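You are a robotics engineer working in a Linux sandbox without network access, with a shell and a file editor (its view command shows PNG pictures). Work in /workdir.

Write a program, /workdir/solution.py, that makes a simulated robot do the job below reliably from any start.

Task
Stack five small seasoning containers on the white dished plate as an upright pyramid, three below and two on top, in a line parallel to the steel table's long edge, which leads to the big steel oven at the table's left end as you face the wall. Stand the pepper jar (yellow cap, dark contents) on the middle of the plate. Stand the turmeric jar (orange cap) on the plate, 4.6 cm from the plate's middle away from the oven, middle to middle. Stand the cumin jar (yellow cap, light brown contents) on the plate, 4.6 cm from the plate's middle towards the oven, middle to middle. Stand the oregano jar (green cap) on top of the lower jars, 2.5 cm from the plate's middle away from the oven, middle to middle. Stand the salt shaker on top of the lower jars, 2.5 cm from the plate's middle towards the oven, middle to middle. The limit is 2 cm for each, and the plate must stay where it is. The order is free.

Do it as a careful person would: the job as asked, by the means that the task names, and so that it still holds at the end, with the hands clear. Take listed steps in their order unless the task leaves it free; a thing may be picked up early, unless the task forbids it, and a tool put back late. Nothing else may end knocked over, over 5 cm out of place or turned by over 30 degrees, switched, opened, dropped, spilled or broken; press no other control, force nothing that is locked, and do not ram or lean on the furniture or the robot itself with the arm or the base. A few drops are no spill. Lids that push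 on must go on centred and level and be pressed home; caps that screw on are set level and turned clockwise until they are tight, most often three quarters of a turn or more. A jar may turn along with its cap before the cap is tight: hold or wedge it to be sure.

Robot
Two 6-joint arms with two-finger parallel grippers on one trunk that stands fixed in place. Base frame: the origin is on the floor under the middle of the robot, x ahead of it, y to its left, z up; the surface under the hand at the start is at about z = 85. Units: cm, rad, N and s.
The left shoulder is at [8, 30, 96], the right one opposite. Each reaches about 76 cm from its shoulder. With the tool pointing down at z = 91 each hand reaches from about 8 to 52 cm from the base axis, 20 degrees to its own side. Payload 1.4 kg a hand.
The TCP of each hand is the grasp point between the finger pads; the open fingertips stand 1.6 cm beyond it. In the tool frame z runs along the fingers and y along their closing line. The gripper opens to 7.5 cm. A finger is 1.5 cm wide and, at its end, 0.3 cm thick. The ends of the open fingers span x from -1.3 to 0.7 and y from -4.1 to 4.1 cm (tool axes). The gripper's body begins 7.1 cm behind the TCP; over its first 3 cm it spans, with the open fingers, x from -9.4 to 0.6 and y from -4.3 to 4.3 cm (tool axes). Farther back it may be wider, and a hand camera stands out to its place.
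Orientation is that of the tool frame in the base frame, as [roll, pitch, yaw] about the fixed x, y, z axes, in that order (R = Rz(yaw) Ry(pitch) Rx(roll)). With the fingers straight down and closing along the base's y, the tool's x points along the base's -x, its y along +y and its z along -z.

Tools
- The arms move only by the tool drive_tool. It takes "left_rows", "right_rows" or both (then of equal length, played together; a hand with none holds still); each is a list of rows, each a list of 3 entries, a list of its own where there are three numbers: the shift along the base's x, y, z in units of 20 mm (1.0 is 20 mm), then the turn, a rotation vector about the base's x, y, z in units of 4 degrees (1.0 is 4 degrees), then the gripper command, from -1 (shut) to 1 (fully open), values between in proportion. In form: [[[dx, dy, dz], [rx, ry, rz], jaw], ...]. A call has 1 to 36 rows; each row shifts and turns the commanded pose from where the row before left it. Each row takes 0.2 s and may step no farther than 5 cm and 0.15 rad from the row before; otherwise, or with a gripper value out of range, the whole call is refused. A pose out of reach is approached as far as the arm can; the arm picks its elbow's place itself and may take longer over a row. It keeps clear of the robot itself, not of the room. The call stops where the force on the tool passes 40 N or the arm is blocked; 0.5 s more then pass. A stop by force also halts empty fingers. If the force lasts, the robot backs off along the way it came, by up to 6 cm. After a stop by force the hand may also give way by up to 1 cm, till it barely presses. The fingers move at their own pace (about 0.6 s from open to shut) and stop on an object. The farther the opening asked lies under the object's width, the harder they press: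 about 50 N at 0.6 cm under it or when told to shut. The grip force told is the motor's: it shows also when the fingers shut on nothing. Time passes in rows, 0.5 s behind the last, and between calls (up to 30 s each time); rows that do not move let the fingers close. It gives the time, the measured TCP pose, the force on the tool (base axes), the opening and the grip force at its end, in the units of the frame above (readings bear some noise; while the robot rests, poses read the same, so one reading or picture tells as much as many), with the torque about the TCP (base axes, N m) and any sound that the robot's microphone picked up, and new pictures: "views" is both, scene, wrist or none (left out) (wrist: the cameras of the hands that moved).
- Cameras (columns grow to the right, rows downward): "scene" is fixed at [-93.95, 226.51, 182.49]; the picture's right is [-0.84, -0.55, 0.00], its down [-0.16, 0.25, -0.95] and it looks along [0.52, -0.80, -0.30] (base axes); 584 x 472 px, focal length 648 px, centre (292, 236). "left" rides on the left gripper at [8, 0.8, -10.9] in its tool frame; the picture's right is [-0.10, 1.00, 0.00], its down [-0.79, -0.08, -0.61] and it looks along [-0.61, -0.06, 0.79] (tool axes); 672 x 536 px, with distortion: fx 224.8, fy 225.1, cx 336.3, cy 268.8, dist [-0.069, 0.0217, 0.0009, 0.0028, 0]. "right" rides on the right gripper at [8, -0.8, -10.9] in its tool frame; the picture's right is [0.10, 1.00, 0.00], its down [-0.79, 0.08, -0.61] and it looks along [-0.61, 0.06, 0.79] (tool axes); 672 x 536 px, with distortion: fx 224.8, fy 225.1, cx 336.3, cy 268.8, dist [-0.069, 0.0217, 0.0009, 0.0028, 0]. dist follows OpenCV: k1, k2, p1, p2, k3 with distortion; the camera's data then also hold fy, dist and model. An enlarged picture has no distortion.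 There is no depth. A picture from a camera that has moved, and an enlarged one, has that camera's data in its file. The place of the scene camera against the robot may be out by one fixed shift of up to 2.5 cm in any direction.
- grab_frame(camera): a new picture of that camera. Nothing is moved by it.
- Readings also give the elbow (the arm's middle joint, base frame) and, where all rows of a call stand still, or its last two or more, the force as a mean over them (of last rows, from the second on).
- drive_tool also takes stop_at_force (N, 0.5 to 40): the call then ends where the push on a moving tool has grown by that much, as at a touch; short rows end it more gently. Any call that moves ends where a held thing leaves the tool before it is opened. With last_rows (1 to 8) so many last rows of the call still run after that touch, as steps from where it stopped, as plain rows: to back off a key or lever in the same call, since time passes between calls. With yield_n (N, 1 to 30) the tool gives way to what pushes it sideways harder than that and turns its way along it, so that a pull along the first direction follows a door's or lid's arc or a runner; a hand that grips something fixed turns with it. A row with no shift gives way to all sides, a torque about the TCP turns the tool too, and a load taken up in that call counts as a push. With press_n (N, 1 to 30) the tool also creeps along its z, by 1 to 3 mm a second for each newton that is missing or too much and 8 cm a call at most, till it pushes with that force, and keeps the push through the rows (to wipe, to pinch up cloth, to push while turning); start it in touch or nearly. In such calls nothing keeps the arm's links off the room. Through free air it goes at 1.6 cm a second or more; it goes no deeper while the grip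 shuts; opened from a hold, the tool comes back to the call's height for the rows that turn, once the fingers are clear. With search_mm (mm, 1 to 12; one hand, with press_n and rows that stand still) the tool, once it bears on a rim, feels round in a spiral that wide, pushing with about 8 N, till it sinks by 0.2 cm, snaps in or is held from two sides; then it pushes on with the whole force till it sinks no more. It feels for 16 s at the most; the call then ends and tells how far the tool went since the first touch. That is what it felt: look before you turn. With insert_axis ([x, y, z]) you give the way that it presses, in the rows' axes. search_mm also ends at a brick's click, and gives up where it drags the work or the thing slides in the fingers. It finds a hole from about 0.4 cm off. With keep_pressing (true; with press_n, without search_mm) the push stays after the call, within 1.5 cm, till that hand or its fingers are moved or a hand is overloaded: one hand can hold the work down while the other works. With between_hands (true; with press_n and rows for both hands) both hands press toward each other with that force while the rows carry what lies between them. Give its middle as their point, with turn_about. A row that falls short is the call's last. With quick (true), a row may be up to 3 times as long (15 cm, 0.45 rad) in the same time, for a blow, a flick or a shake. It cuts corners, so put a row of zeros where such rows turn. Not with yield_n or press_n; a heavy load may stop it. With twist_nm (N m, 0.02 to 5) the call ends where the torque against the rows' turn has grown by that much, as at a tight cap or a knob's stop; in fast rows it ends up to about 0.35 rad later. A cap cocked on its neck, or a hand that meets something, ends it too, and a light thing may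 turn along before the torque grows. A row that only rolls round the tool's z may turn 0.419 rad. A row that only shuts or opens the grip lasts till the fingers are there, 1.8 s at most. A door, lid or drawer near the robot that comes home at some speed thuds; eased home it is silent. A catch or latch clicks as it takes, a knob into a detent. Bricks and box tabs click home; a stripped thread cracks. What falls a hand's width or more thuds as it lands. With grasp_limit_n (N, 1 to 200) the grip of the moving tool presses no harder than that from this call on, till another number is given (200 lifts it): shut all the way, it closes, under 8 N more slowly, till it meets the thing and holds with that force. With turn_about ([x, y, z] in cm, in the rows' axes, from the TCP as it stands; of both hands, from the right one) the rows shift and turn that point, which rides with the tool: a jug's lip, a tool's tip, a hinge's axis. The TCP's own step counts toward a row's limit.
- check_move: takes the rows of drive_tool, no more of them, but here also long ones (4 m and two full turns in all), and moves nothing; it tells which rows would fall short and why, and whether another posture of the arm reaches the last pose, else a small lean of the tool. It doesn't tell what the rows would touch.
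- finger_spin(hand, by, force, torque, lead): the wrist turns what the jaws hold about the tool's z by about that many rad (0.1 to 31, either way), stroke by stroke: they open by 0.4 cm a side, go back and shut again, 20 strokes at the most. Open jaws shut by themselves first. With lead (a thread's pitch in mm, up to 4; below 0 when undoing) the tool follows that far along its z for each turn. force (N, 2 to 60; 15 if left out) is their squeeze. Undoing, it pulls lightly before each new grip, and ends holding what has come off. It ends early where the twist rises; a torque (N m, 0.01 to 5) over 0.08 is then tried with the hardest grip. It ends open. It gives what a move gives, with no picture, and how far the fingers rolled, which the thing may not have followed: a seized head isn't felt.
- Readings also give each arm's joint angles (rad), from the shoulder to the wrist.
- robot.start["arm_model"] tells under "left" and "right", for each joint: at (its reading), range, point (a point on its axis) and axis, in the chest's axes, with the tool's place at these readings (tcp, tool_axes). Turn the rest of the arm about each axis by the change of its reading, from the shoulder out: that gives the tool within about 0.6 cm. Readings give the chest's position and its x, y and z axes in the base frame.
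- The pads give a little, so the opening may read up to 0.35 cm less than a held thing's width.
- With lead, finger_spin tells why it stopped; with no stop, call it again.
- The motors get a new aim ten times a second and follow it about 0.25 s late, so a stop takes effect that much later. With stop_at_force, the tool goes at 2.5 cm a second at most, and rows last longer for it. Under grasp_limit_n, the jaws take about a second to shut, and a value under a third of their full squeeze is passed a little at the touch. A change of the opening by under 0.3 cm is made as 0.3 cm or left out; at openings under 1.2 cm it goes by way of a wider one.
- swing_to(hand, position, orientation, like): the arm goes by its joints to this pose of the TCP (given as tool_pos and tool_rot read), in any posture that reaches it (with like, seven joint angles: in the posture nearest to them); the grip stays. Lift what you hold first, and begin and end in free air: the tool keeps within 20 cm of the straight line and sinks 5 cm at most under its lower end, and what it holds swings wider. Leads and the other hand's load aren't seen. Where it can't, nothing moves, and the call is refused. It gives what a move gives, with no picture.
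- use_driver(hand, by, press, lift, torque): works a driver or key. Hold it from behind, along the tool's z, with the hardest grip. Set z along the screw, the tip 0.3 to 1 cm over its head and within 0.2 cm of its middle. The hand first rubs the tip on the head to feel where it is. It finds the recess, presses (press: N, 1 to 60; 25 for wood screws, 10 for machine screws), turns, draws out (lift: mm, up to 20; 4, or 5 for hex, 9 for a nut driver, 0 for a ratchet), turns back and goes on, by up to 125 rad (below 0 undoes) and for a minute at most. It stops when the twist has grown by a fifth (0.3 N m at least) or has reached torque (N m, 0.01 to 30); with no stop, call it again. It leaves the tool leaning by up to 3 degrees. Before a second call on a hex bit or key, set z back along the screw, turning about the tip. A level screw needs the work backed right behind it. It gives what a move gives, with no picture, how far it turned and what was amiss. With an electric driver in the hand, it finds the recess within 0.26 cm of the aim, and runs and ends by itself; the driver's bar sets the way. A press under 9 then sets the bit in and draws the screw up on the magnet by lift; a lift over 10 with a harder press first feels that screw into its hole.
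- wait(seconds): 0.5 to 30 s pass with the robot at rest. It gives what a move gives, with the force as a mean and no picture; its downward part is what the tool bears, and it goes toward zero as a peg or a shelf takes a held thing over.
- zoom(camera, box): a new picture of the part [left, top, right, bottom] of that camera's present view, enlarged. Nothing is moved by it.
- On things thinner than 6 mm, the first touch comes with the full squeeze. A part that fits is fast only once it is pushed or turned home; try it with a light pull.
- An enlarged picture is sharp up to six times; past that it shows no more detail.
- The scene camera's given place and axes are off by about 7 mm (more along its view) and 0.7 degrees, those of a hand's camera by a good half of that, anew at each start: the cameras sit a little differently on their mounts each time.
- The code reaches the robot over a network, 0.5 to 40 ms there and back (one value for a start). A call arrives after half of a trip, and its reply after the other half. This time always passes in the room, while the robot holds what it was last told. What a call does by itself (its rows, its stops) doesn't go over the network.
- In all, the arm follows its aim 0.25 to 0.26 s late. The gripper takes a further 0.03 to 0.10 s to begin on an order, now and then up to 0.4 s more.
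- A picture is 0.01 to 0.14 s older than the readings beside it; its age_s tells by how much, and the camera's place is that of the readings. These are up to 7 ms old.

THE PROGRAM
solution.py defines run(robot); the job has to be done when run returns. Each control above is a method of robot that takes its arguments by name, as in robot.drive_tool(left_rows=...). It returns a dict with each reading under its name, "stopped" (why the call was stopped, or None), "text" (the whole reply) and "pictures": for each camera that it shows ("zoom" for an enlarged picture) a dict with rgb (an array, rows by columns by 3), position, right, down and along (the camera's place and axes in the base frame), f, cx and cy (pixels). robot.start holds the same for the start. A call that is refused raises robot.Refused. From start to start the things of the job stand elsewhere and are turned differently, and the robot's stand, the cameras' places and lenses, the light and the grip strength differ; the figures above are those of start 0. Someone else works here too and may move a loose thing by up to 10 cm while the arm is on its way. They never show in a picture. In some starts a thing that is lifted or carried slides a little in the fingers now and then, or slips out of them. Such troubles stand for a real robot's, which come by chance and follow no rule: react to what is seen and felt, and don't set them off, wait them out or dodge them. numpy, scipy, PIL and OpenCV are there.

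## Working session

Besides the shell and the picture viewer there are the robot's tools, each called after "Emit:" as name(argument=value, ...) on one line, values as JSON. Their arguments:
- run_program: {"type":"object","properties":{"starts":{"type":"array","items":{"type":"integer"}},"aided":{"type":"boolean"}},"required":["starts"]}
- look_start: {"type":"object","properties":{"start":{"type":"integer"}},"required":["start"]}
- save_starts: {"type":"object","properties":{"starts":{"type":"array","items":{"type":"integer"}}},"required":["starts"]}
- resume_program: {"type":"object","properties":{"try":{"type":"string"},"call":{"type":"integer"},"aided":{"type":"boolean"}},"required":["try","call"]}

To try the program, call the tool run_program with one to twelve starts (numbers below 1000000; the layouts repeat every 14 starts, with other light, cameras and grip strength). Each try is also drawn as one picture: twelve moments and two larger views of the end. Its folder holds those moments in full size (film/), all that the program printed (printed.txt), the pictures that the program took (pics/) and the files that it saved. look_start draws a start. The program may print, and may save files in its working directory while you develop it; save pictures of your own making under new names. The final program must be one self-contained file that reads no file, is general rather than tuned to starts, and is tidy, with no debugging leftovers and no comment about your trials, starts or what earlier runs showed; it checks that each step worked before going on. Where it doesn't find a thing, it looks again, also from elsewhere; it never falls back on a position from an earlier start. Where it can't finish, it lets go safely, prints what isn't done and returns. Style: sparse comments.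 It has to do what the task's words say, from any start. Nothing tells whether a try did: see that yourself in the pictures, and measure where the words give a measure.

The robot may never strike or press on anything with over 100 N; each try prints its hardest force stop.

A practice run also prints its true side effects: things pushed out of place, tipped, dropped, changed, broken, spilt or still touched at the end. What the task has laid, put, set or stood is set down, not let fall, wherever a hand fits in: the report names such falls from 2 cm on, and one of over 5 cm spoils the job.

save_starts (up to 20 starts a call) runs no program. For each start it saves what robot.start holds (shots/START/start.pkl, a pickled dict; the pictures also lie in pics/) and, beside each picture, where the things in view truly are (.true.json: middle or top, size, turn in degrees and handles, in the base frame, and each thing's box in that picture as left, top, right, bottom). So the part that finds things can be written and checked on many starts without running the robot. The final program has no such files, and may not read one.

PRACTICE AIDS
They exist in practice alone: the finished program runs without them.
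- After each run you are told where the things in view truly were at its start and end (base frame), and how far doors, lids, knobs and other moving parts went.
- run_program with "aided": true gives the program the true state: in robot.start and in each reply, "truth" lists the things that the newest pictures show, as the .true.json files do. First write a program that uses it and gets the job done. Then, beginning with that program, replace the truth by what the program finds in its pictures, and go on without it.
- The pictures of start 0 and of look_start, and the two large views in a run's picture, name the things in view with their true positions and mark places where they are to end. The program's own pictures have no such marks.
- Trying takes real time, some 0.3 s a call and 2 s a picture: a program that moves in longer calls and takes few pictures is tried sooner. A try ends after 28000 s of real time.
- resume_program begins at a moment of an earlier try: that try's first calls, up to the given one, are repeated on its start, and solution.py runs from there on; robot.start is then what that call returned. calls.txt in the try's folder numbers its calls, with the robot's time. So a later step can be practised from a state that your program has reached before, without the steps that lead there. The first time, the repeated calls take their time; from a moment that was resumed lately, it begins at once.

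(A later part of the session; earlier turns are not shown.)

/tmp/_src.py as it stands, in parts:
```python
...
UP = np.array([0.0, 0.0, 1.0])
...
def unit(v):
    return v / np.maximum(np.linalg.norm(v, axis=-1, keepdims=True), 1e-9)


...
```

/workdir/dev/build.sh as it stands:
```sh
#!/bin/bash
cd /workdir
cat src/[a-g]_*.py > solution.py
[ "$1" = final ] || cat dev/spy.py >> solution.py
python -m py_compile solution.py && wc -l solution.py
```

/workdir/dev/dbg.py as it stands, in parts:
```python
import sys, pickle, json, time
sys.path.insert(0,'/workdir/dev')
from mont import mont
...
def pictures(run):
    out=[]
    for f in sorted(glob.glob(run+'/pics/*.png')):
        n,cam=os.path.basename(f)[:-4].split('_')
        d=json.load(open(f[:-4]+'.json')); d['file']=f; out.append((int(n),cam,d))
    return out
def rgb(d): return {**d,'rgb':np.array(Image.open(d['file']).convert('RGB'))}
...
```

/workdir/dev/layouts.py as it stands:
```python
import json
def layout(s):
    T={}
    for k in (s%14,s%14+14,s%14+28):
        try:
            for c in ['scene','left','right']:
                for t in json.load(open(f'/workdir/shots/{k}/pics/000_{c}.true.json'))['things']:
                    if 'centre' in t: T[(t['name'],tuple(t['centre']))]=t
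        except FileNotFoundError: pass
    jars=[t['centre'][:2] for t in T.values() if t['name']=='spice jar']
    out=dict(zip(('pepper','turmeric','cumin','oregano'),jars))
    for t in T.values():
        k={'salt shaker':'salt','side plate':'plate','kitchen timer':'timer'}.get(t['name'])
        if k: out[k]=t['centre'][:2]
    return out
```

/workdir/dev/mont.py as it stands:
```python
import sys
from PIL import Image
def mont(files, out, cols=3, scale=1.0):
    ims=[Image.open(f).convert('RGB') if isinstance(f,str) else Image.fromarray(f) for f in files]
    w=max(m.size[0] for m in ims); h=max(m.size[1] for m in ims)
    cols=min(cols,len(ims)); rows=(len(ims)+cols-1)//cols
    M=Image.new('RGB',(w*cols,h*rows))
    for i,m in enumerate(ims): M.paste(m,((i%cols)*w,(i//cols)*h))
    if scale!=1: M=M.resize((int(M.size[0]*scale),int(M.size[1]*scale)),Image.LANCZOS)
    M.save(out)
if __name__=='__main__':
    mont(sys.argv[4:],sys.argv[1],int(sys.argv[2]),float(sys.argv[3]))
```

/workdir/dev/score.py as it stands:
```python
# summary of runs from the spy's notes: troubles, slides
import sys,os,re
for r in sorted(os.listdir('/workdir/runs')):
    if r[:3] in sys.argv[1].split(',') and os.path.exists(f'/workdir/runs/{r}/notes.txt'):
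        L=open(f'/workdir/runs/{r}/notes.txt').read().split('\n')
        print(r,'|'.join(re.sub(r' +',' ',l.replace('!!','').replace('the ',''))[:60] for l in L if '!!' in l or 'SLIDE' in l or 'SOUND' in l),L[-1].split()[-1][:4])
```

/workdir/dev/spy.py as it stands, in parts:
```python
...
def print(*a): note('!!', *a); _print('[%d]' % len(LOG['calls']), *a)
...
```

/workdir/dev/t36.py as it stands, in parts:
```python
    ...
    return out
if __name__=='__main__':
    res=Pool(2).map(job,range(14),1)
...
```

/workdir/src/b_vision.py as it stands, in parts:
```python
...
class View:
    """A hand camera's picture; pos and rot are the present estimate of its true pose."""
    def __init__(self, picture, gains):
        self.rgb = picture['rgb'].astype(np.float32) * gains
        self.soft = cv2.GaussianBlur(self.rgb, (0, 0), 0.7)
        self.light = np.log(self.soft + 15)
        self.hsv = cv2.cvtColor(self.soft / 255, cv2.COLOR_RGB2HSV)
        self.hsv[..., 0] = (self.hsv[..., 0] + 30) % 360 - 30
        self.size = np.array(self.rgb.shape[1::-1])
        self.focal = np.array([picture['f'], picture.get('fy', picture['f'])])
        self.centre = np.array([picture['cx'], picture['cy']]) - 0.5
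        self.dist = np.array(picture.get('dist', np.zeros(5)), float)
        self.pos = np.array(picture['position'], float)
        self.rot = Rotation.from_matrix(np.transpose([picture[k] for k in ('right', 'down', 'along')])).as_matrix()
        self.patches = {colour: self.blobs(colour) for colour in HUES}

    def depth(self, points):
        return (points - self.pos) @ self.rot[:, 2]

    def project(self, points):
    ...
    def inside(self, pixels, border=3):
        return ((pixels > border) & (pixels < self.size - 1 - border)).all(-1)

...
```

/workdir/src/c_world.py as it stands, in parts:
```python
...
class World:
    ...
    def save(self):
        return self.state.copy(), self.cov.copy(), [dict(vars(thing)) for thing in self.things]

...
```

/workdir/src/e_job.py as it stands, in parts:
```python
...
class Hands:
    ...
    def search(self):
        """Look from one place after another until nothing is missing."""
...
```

```bash
cd /workdir; cp solution.py dev/final_024.py; cp -r src /tmp/src_024; cat > dev/ends.py <<'EOF'
import numpy as np
# plate, pepper, turmeric, cumin, oregano, salt: true end places from the replies
E={200:[(66.5,3.7),(66.4,3.8),(66.4,-1.1),(66.6,8.5),(66.6,1.0),(66.4,6.3)],
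201:[(57.5,3.0),(57.4,3.1),(57.2,-1.7),(57.4,7.8),(57.6,.3),(57.5,5.4)],
202:[(56.6,1.5),(56.6,1.6),(56.9,-3.0),(56.7,6.3),(57.0,-.6),(56.5,4.2)],
203:[(44.7,13.6),(44.7,13.8),(44.5,9.3),(44.7,18.5),(44.5,11.4),(44.5,16.1)],
204:[(51.2,-17.3),(51.5,-17.3),(51.6,-22.1),(51.6,-12.6),(51.6,-19.8),(51.5,-14.5)],
205:[(59.1,7.8),(59.2,7.8),(59.4,2.9),(59.4,12.5),(59.5,5.4),(59.2,10.4)],
206:[(59.7,-8.5),(59.7,-8.1),(59.8,-12.7),(59.5,-3.4),(59.8,-10.5),(59.5,-5.7)],
207:[(51.8,-15.6),(51.9,-15.4),(51.7,-19.9),(52.0,-10.6),(51.9,-17.8),(52.0,-12.6)],
208:[(56,25),(56.1,25),(56.1,20.3),(56.1,29.8),(56,22.6),(56.1,27.8)],
209:[(50.1,13.5),(50.2,13.6),(50.1,9.0),(50.3,18.4),(50.3,11.3),(50.2,16.3)],
210:[(53.3,25.6),(53.6,25.7),(53.4,20.9),(53.6,30.3),(53.5,23.2),(53.5,28.2)],
211:[(58.7,16.8),(58.8,16.9),(58.6,12.2),(58.9,21.8),(58.9,14.4),(58.9,19.4)]}
for s,e in E.items():
    e=np.array(e); print(s,np.linalg.norm(e[1:]-e[0]-np.c_[np.zeros(5),[0,-4.6,4.6,-2.5,2.5]],axis=1).round(2))
EOF
python dev/ends.py; ls runs/024_start208 runs/024_start208/film; sed -n 1,5p runs/024_start208/calls.txt | cut -c1-250; ls runs/024_start208/pics | wc -l
```

```text
200 [0.14 0.22 0.22 0.22 0.14]
201 [0.14 0.32 0.22 0.22 0.1 ]
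202 [0.1  0.32 0.22 0.57 0.22]
203 [0.2  0.36 0.3  0.36 0.2 ]
204 [0.3  0.45 0.41 0.4  0.42]
205 [0.1  0.42 0.32 0.41 0.14]
206 [0.4  0.41 0.54 0.51 0.36]
207 [0.22 0.32 0.45 0.32 0.54]
208 [0.1  0.14 0.22 0.1  0.32]
209 [0.14 0.1  0.36 0.36 0.32]
210 [0.32 0.14 0.32 0.22 0.22]
211 [0.14 0.1  0.45 0.22 0.22]
runs/024_start208:
calls.txt
film
film.png
pics
printed.txt
solution.py

runs/024_start208/film:
00_0s.png
01_17s.png
02_34s.png
03_58s.png
04_79s.png
05_99s.png
06_122s.png
07_147s.png
08_178s.png
09_223s.png
10_265s.png
11_305s.png
1 2.0 s drive_tool
2 2.0 s grab_frame
3 5.6 s drive_tool
4 5.7 s grab_frame
5 7.9 s drive_tool
200
```

View /workdir/runs/024_start209/film.png

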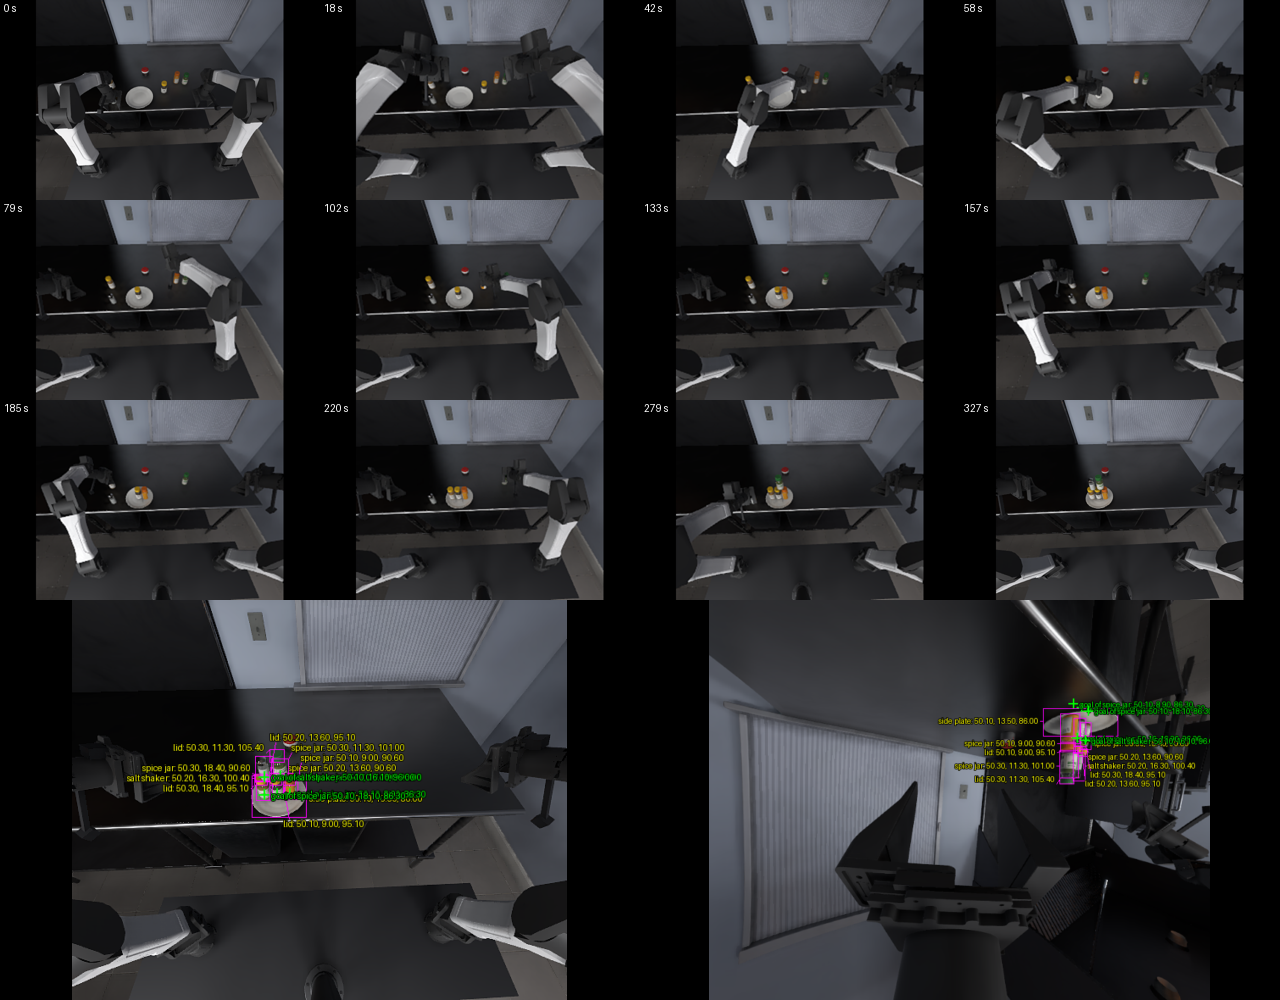

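```bash
cd /workdir; cat > dev/t37.py <<'EOF'
import sys; sys.path.insert(0,'/workdir/dev')
from dbg import *
from layouts import layout
def crop(d,p,half,size=260):
    v=View(rgb(d),1.0); u=v.project(p); h=half*v.focal[0]/v.depth(p)
    up=unit(v.project(p+UP)-u); k=size/2/h
    R=np.array([[-up[1],up[0]],[-up[0],-up[1]]])*k
    M=np.c_[R,size/2-R@u]
    return cv2.warpAffine((255*(v.rgb/255)**0.6).astype(np.uint8),M,(size,size),flags=cv2.INTER_CUBIC),h,v.inside(u,20)
if __name__=='__main__':
    tiles=[]
    for s in map(int,sys.argv[2:]):
        P=pictures(f'/workdir/runs/{sys.argv[1]}_start{s}'); p=np.r_[layout(s%14)['plate'],94.]
        c=[(crop(d,p,13),d) for n,cam,d in P[-8:] if cam in('left','right')]
        (im,h,_),d=max([x for x in c if x[0][2]],key=lambda x:abs(unit(np.array(x[1]['position'])-p)[0])+x[0][1]/400)
        cv2.putText(im,str(s),(4,16),0,.6,(255,255,0),1); tiles.append(im)
    while len(tiles)%4: tiles.append(0*tiles[0])
    Image.fromarray(np.vstack([np.hstack(tiles[i:i+4]) for i in range(0,len(tiles),4)])).save('/tmp/ends.png')
EOF
python dev/t37.py 024 $(seq 200 211)
for s in 200 208 209 210; do echo $s; python - <<EOF
L=[l.split() for l in open('runs/024_start$s/calls.txt')]
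print(''.join({'drive_tool':'d','grab_frame':'G','zoom':'z'}[l[3]] for l in L if len(l)>3))
EOF
done; ls runs/024_start208/pics | head -12
```

```text
200
dGdGdGdGdGdGdGdGdddGddGdGddddGddGdGzdGzdGzddddGzddddGddGdGdddGddGdGzdGzdGzdGzddddGzddddGddGdGdddGdGzddGzdGzddddGzddddGddGdGdddGddGdGzdGzdGzdGzddddGzddddGddGdGdddGdGdGdGzdGzddGzdGzddGzdddGzdGzdGzddddGzddddGddGdGdddGdGdGdGzdGzdddGzdGzdGzddddGzdddGG
208
dGdGdGdGdGdGdGdGdddGddGdGdddGdGdGdGzdGzdGzddddGzddddGddGdGdddGdGdGzdGzdGzdGzddddGzddddGddGdGdddGdddGdGzdGzdGzdGzddddGzddddGddGdGdddGdGdGdGzdGzdGzdGzddddGzddddGddGdGddddGdGGzdGzdGzddddGzddddGddGdGdddGdGdGdGzdGzdGzddddGzdddGG
209
dGdGdGdGdGdGdGdGdddGddGdGdddGdGdGdGzdGzdGzddddGzddddGddGdGdddddGddGdGzdGzdGzdGzddddGzddddGddGdGdddGdGdGzddGzdGzddddGzddddGddGdGdddGdGdGzdGzdGzdGzddddGzddddGddGdGddddGdGdGdGzdGzdddddGzdGzdGzdGzddddGzddddGddGdGdddGddGdGdGzdGzdddddGzdGzddddGzdddGG
210
dGdGdGdGdGdGdGdGdddGddGdGdddGdGdGdGzdGzdGzddddGzddddGddGdGddddGddGdGzdGzdGzddddGzddddGddGdGdddGddGdGdGzdGzdGzdGzddddGzddddGddGdGdddGdGdGzdGzdGzdGzddddGzddddGddGdGddddGdGzdGzdGzddddGzddddGddGdGdddGdGdGdGzdGzdGzddddGzdddGG
000_left.json
000_left.png
000_right.json
000_right.png
000_scene.json
000_scene.png
002_left.json
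002_left.png
005_left.json
005_left.png
007_right.json
007_right.png
```

View /tmp/ends.png

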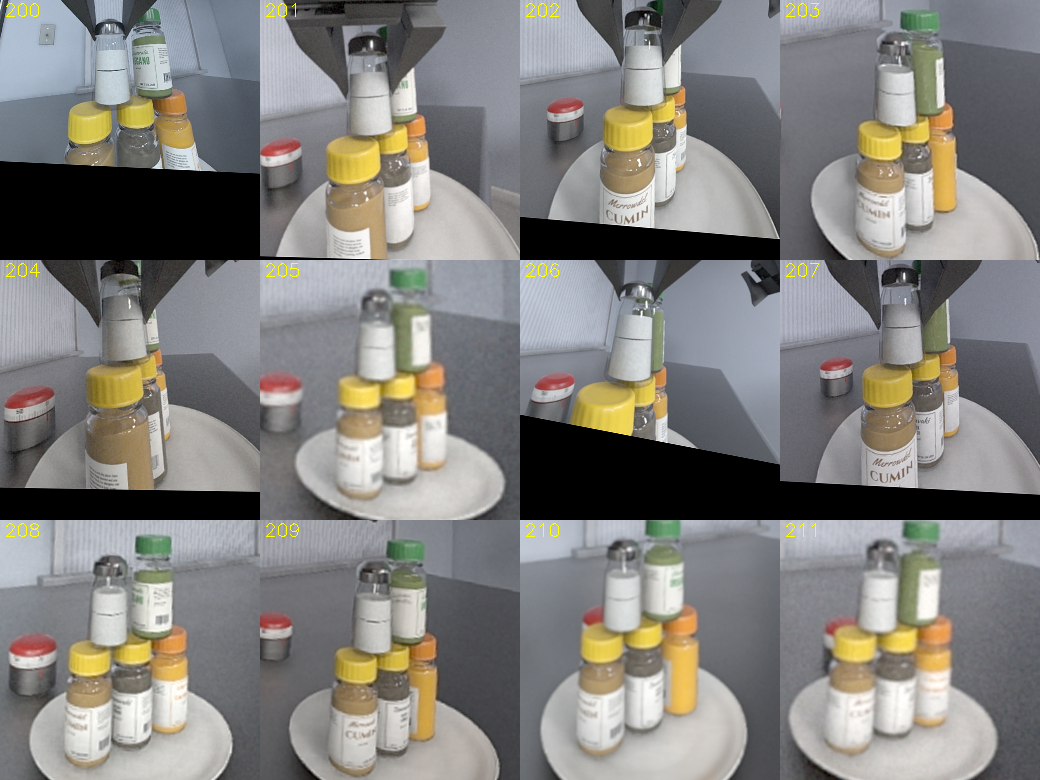

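```bash
cd /workdir; cat > dev/t38.py <<'EOF'
import sys; sys.path.insert(0,'/workdir/dev')
from dbg import *
import re
rows=[]
for s,k in ((200,2),(208,4),(209,2),(210,4)):
    run=f'/workdir/runs/024_start{s}'
    L=[l.split() for l in open(run+'/calls.txt')]; L=[l for l in L if len(l)>3]
    code=''.join({'drive_tool':'d','grab_frame':'G','zoom':'z'}[l[3]] for l in L)
    P=[(n,c,d) for n,c,d in pictures(run) if n>0 and c!='scene']
    idx=[i for i,ch in enumerate(code) if ch!='d']
    m=list(re.finditer(r'dddGddGd+Gddd',code))[k]
    g=[i for i in range(m.start(),len(code)) if code[i]=='G'][2:6]
    print(s,len(P),len(idx),g)
    tiles=[]
    for i in g:
        im=rgb(P[idx.index(i)][2])['rgb']; im=(255*(im[::-1,::-1][130:480,190:490]/255)**0.6).astype(np.uint8); cv2.putText(im,f'{s} {i+1}',(4,340),0,.6,(255,255,0),1); tiles.append(cv2.resize(im,None,fx=.8,fy=.8))
    rows.append(np.hstack(tiles))
Image.fromarray(np.vstack(rows)).save('/tmp/re.png')
EOF
python dev/t38.py
```

```text
200 107 107 [92, 96, 98, 102]
208 97 97 [163, 168, 170, 171]
209 103 103 [94, 98, 100, 102]
210 94 94 [161, 166, 168, 171]
```

View /tmp/re.png

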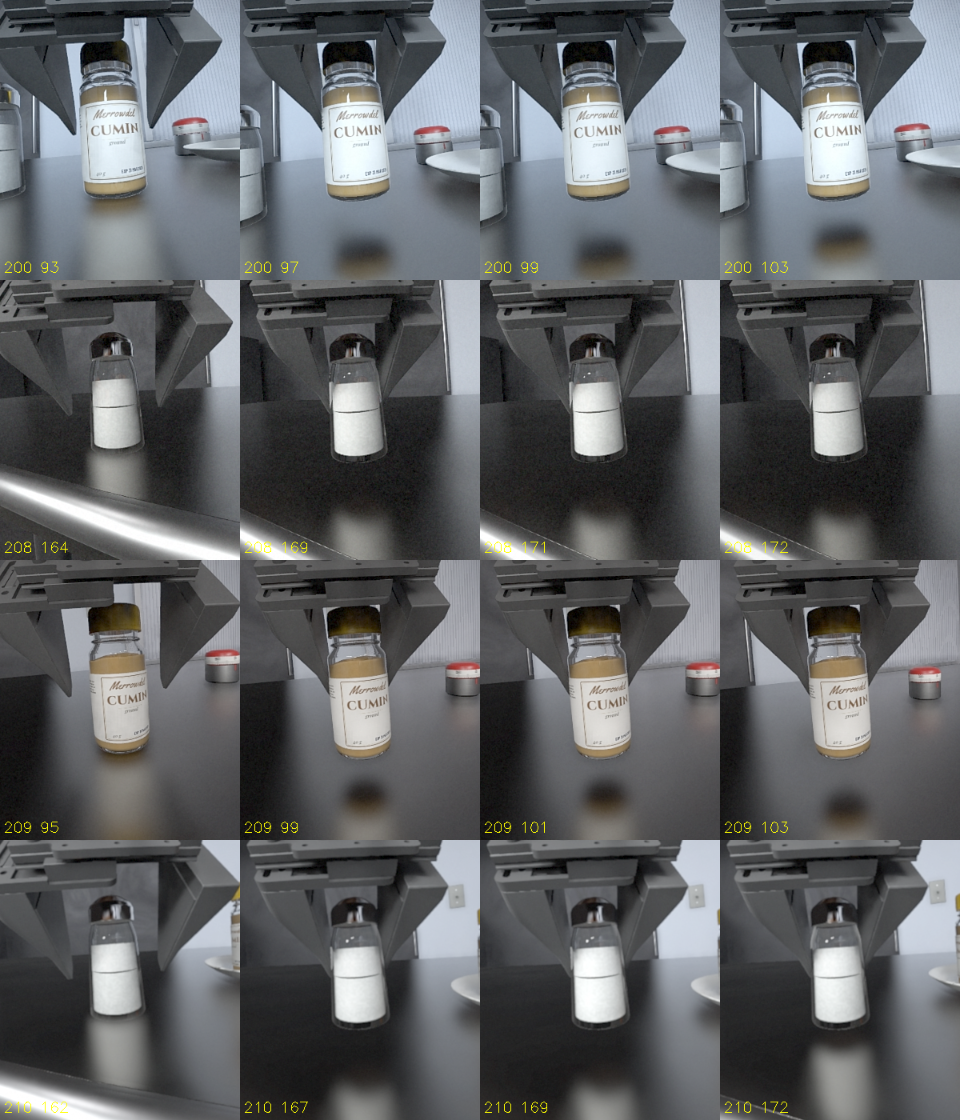

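```bash
cd /workdir; dev/build.sh; python dev/score.py 015,016 | grep -c "taken anew"; python dev/score.py 015,016 | grep "taken anew" | cut -c1-220
```

```text
1876 solution.py
4
015_start120 [64 98s] SLIDE turmeric [ 0. 0. -0.6]|[179 238s] salt has to be taken anew|[229 305s] The pyramid stands. 25.1
015_start123 [177 236s] salt has to be taken anew|[210 277s] salt has to be taken anew|[276 356s] The pyramid stands. 27.6
016_start130 [103 149s] cumin has to be taken anew|[219 297s] salt slipped out|[257 385s] Stopped, not found: salt. Not in place: salt 48.0
016_start137 [170 232s] salt has to be taken anew|[229 306s] The pyramid stands. 24.6
```

Emit:
run_program(starts=[208,209,210], aided=true)

```text
start 208: the program ran to its end; ended at 275 s after 200 calls; force stops 0; side effects: none; picture: runs/025_start208/film.png
truly, at the start (base frame, cm): spice jar middle [47.0, 2.5, 90.0], turned 171.0 degrees; side plate middle [56.0, 25.0, 86.0], turned -90.0 degrees; spice jar middle [53.0, 1.6, 90.0], turned -90.0 degrees; spice jar middle [61.0, 47.6, 90.0], turned -90.0 degrees; spice jar middle [70.0, 11.7, 90.0], turned 177.0 degrees; steel table top top [61.6, 50.0, 85.0], turned -90.0 degrees; salt shaker middle [46.1, 52.0, 89.4], turned 103.0 degrees; lid middle [61.0, 47.6, 94.4], turned -90.0 degrees; lid middle [47.0, 2.5, 94.4], turned 171.0 degrees; lid middle [53.0, 1.6, 94.4], turned -90.0 degrees; dial middle [73.0, 29.6, 89.8], turned to 0.0 degrees (shut 0.0, open 355.0); kitchen timer middle [73.0, 29.6, 86.7], turned -90.0 degrees; lid middle [70.0, 11.7, 94.4], turned 177.0 degrees; box lid middle [72.6, 38.0, 72.0], turned -90.0 degrees; box lid middle [72.6, -6.0, 72.0], turned -90.0 degrees
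truly, at the end (base frame, cm): spice jar middle [56.2, 25.0, 90.6], turned -158.0 degrees; side plate middle [56.0, 25.0, 86.0], turned -90.0 degrees; spice jar middle [56.4, 20.3, 90.6], turned -61.0 degrees; spice jar middle [56.0, 29.7, 90.6], turned -167.0 degrees; spice jar middle [56.4, 22.6, 101.0], turned 172.0 degrees; steel table top top [61.6, 50.0, 85.0], turned -90.0 degrees; salt shaker middle [56.0, 27.7, 100.4], turned 13.0 degrees; lid middle [56.4, 22.6, 105.4], turned 172.0 degrees; lid middle [56.0, 29.7, 95.1], turned -167.0 degrees; lid middle [56.2, 25.0, 95.1], turned -158.0 degrees; lid middle [56.4, 20.3, 95.1], turned -61.0 degrees; dial middle [73.0, 29.6, 89.8], turned to 0.0 degrees (shut 0.0, open 355.0)
truly, parts that move: dial turns from 0 (shut) to 355 (open) degrees: 0 at the start, 0 to 0 on the way, 0 at the end
[200] The pyramid stands.

start 209: the program ran to its end; ended at 286 s after 204 calls; force stops 0; side effects: none; picture: runs/025_start209/film.png
truly, at the start (base frame, cm): spice jar middle [55.4, -4.8, 90.0], turned -92.0 degrees; side plate middle [50.1, 13.5, 86.0], turned -90.0 degrees; spice jar middle [65.3, -15.5, 90.0], turned -6.0 degrees; spice jar middle [62.0, 35.9, 90.0], turned -86.0 degrees; spice jar middle [63.6, -22.3, 90.0], turned -91.0 degrees; steel table top top [61.6, 50.0, 85.0], turned -90.0 degrees; salt shaker middle [47.3, 31.9, 89.4], turned 24.0 degrees; lid middle [62.0, 35.9, 94.4], turned -86.0 degrees; lid middle [63.6, -22.3, 94.4], turned -91.0 degrees; lid middle [65.3, -15.5, 94.4], turned -6.0 degrees; lid middle [55.4, -4.8, 94.4], turned -92.0 degrees; dial middle [76.3, 10.0, 89.8], turned to 0.0 degrees (shut 0.0, open 355.0); kitchen timer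 middle [76.3, 10.0, 86.7], turned -90.0 degrees
truly, at the end (base frame, cm): spice jar middle [50.2, 13.8, 90.6], turned -91.0 degrees; side plate middle [50.1, 13.5, 86.0], turned -90.0 degrees; spice jar middle [50.1, 9.1, 90.6], turned 94.0 degrees; spice jar middle [50.5, 18.5, 90.6], turned -129.0 degrees; spice jar middle [50.4, 11.4, 101.0], turned -61.0 degrees; steel table top top [61.6, 50.0, 85.0], turned -90.0 degrees; salt shaker middle [50.5, 16.1, 100.4], turned -55.0 degrees; lid middle [50.5, 18.5, 95.1], turned -129.0 degrees; lid middle [50.4, 11.4, 105.4], turned -61.0 degrees; lid middle [50.2, 13.8, 95.1], turned -91.0 degrees; lid middle [50.1, 9.1, 95.1], turned 94.0 degrees
truly, parts that move: dial turns from 0 (shut) to 355 (open) degrees: 0 at the start, 0 to 0 on the way, 0 at the end
[204] The pyramid stands.

start 210: the program ran to its end; ended at 266 s after 197 calls; force stops 0; side effects: none; picture: runs/025_start210/film.png
truly, at the start (base frame, cm): spice jar middle [44.0, 4.5, 90.0], turned -90.0 degrees; side plate middle [53.3, 25.6, 86.0], turned -90.0 degrees; spice jar middle [59.0, -4.0, 90.0], turned 7.0 degrees; spice jar middle [62.8, 40.6, 90.0], turned -97.0 degrees; spice jar middle [51.2, 8.2, 90.0], turned -87.0 degrees; steel table top top [56.6, 45.0, 85.0], turned -90.0 degrees; salt shaker middle [42.5, 43.3, 89.4], turned 77.0 degrees; lid middle [51.2, 8.2, 94.4], turned -87.0 degrees; lid middle [62.8, 40.6, 94.4], turned -97.0 degrees; lid middle [44.0, 4.5, 94.4], turned -90.0 degrees; dial middle [68.0, 22.5, 89.8], turned to 0.0 degrees (shut 0.0, open 355.0); kitchen timer middle [68.0, 22.5, 86.7], turned -90.0 degrees; box lid middle [67.6, 33.0, 72.0], turned -90.0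 degrees; lid middle [59.0, -4.0, 94.4], turned 7.0 degrees; box lid middle [67.6, -11.0, 72.0], turned -90.0 degrees
truly, at the end (base frame, cm): spice jar middle [53.5, 25.7, 90.6], turned -72.0 degrees; side plate middle [53.3, 25.6, 86.0], turned -90.0 degrees; spice jar middle [53.3, 20.9, 90.6], turned 79.0 degrees; spice jar middle [53.4, 30.4, 90.6], turned -174.0 degrees; spice jar middle [53.5, 23.2, 101.0], turned -69.0 degrees; steel table top top [56.6, 45.0, 85.0], turned -90.0 degrees; salt shaker middle [53.5, 28.1, 100.4], turned -1.0 degrees; lid middle [53.5, 23.2, 105.4], turned -69.0 degrees; lid middle [53.4, 30.4, 95.1], turned -174.0 degrees; lid middle [53.5, 25.7, 95.1], turned -72.0 degrees; lid middle [53.3, 20.9, 95.1], turned 79.0 degrees; dial middle [68.0, 22.5, 89.8], turned to 0.0 degrees (shut 0.0, open 355.0); kitchen timer middle [68.0, 22.5, 86.7], turned -90.0 degrees
truly, parts that move: dial turns from 0 (shut) to 355 (open) degrees: 0 at the start, 0 to 0 on the way, 0 at the end
[197] The pyramid stands.
```

```bash
cd /workdir; for r in 015_start120 015_start123 016_start130 016_start137 023_start144; do echo == $r; grep -B14 "taken anew" runs/$r/notes.txt | grep -E "obs|delivery|anew" | tail -5 | sed -E 's/(pep|tur|ore|tim|pla|cum) [0-9.]+ [-0-9.,]+( t[0-9]+\/[0-9]+)?( \| )?//g' | cut -c1-150;  awk '/>> pick/{p=$0} /taken anew/{print p; exit}' runs/$r/notes.txt; done
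python - <<'EOF'
import glob,re
import numpy as np
rows=[]
for f in sorted(glob.glob('/workdir/runs/0[12][3565]_*/notes.txt')):
    if f[14:17] not in ('015','016','023','025'): continue
    g=None
    for l in open(f):
        m=re.search(r'>> pick \((\w+),\(([-\d.]+),(\w+),([\d.]+),[\d.]+,([-\d.]+),',l)
        if m: g=m.groups()
        m=re.search(r'delivery .*-> \(([-\d.]+),([-\d.]+),',l)
        if m and g: rows.append((g[0],float(g[1]),float(g[3]),float(g[4]),float(m[1]),float(m[2]))); g=None
print(len(rows))
for r in rows:
    if r[4]<0.55 or abs(r[5])>2: print(r)
EOF
```

```text
== 015_start120
[173 229s]    obs 77 l   sal 0.7 -0.4,-0.0,0.0 | 
[175 232s]    obs 78 l   sal 0.6 -0.3,-0.0,0.0 | 
[179 238s]    obs 79 l   sal* 0.6 -0.5,0.3,0.1 t2/0 | 
[179 238s]    delivery (salt,[ 51.06 -15.19  95.95]) -> (-0.22,-72.)
[179 238s] !! the salt has to be taken anew
[168 220s] >> pick (salt,(0.65,left,4.2,3.9,59.,-36.))
== 015_start123
[202 266s]    obs 87 l   sal 0.8 -0.7,0.3,0.0 | 
[204 269s]    obs 88 l   sal 0.7 -0.7,0.3,0.0 t1/0 | 
[210 277s]    obs 89 l   sal* 0.7 -0.5,0.3,-0.1 t7/0 | 
[210 277s]    delivery (salt,[ 51.28 -12.56  95.93]) -> (-9.09,-42.)
[210 277s] !! the salt has to be taken anew
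[166 219s] >> pick (salt,(0.8,left,4.2,3.9,55.,-30.))
== 016_start130
[96 140s]    obs 43 l   sal 0.7 -0.6,1.1,0.0 | 
[99 144s]    obs 44 l   sal 0.8 -0.5,1.1,0.0 | 
[103 149s]    obs 45 l   cum* 1.0 -0.4,1.1,-0.1 | sal 0.8 -0.6,1.1,0.0 | 
[103 149s]    delivery (cumin,[66.4   9.6  85.62]) -> (-0.32,1.5,-60.)
[103 149s] !! the cumin has to be taken anew
[91 131s] >> pick (cumin,(0.64,left,5.2,4.25,63.,-6.))
== 016_start137
[164 223s]    obs 72 l   sal 0.8 -0.9,0.2,0.0 | 
[166 226s]    obs 73 l   sal 0.8 -0.9,0.1,0.0 | 
[170 232s]    obs 74 l   sal* 0.9 -0.8,0.1,-0.1 t6/1 | 
[170 232s]    delivery (salt,[ 51.16 -12.55  95.9 ]) -> (0.18,1.5,-48.)
[170 232s] !! the salt has to be taken anew
[159 215s] >> pick (salt,(0.82,left,4.2,3.9,55.,-30.))
== 023_start144
[114 173s]    obs 47 l   sal 0.7 -0.4,1.0,0.0 | 
[116 176s]    obs 48 l   sal 0.6 -0.3,1.0,0.0 | 
[120 182s]    obs 49 l   cum* 0.9 -0.3,1.0,-0.0 t1/0 | sal 0.8 -0.3,1.0,0.0 | 
[120 182s]    delivery (cumin,[66.73  9.63 85.62]) -> (0.05,3.,-66.)
[120 182s] !! the cumin has to be taken anew
[109 165s] >> pick (cumin,(0.64,left,5.2,4.25,63.,-24.))
109
('cumin', 0.64, 5.2, 63.0, -0.32, 1.5)
('salt', 0.82, 4.2, 55.0, 0.18, 1.5)
('salt', 0.76, 4.2, 55.0, 0.31, 1.5)
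('salt', 1.0, 4.2, 51.0, 0.35, 1.5)
('turmeric', 0.62, 6.7, 67.0, 0.43, 1.5)
('cumin', 0.64, 5.2, 63.0, 0.05, 3.0)
('salt', 1.02, 4.2, 55.0, 0.02, 1.5)
('salt', 0.99, 4.2, 51.0, 0.52, 1.5)
```

```bash
cd /workdir; dev/build.sh final; cmp solution.py dev/final_024.py && echo same
```

```text
1770 solution.py
same
```

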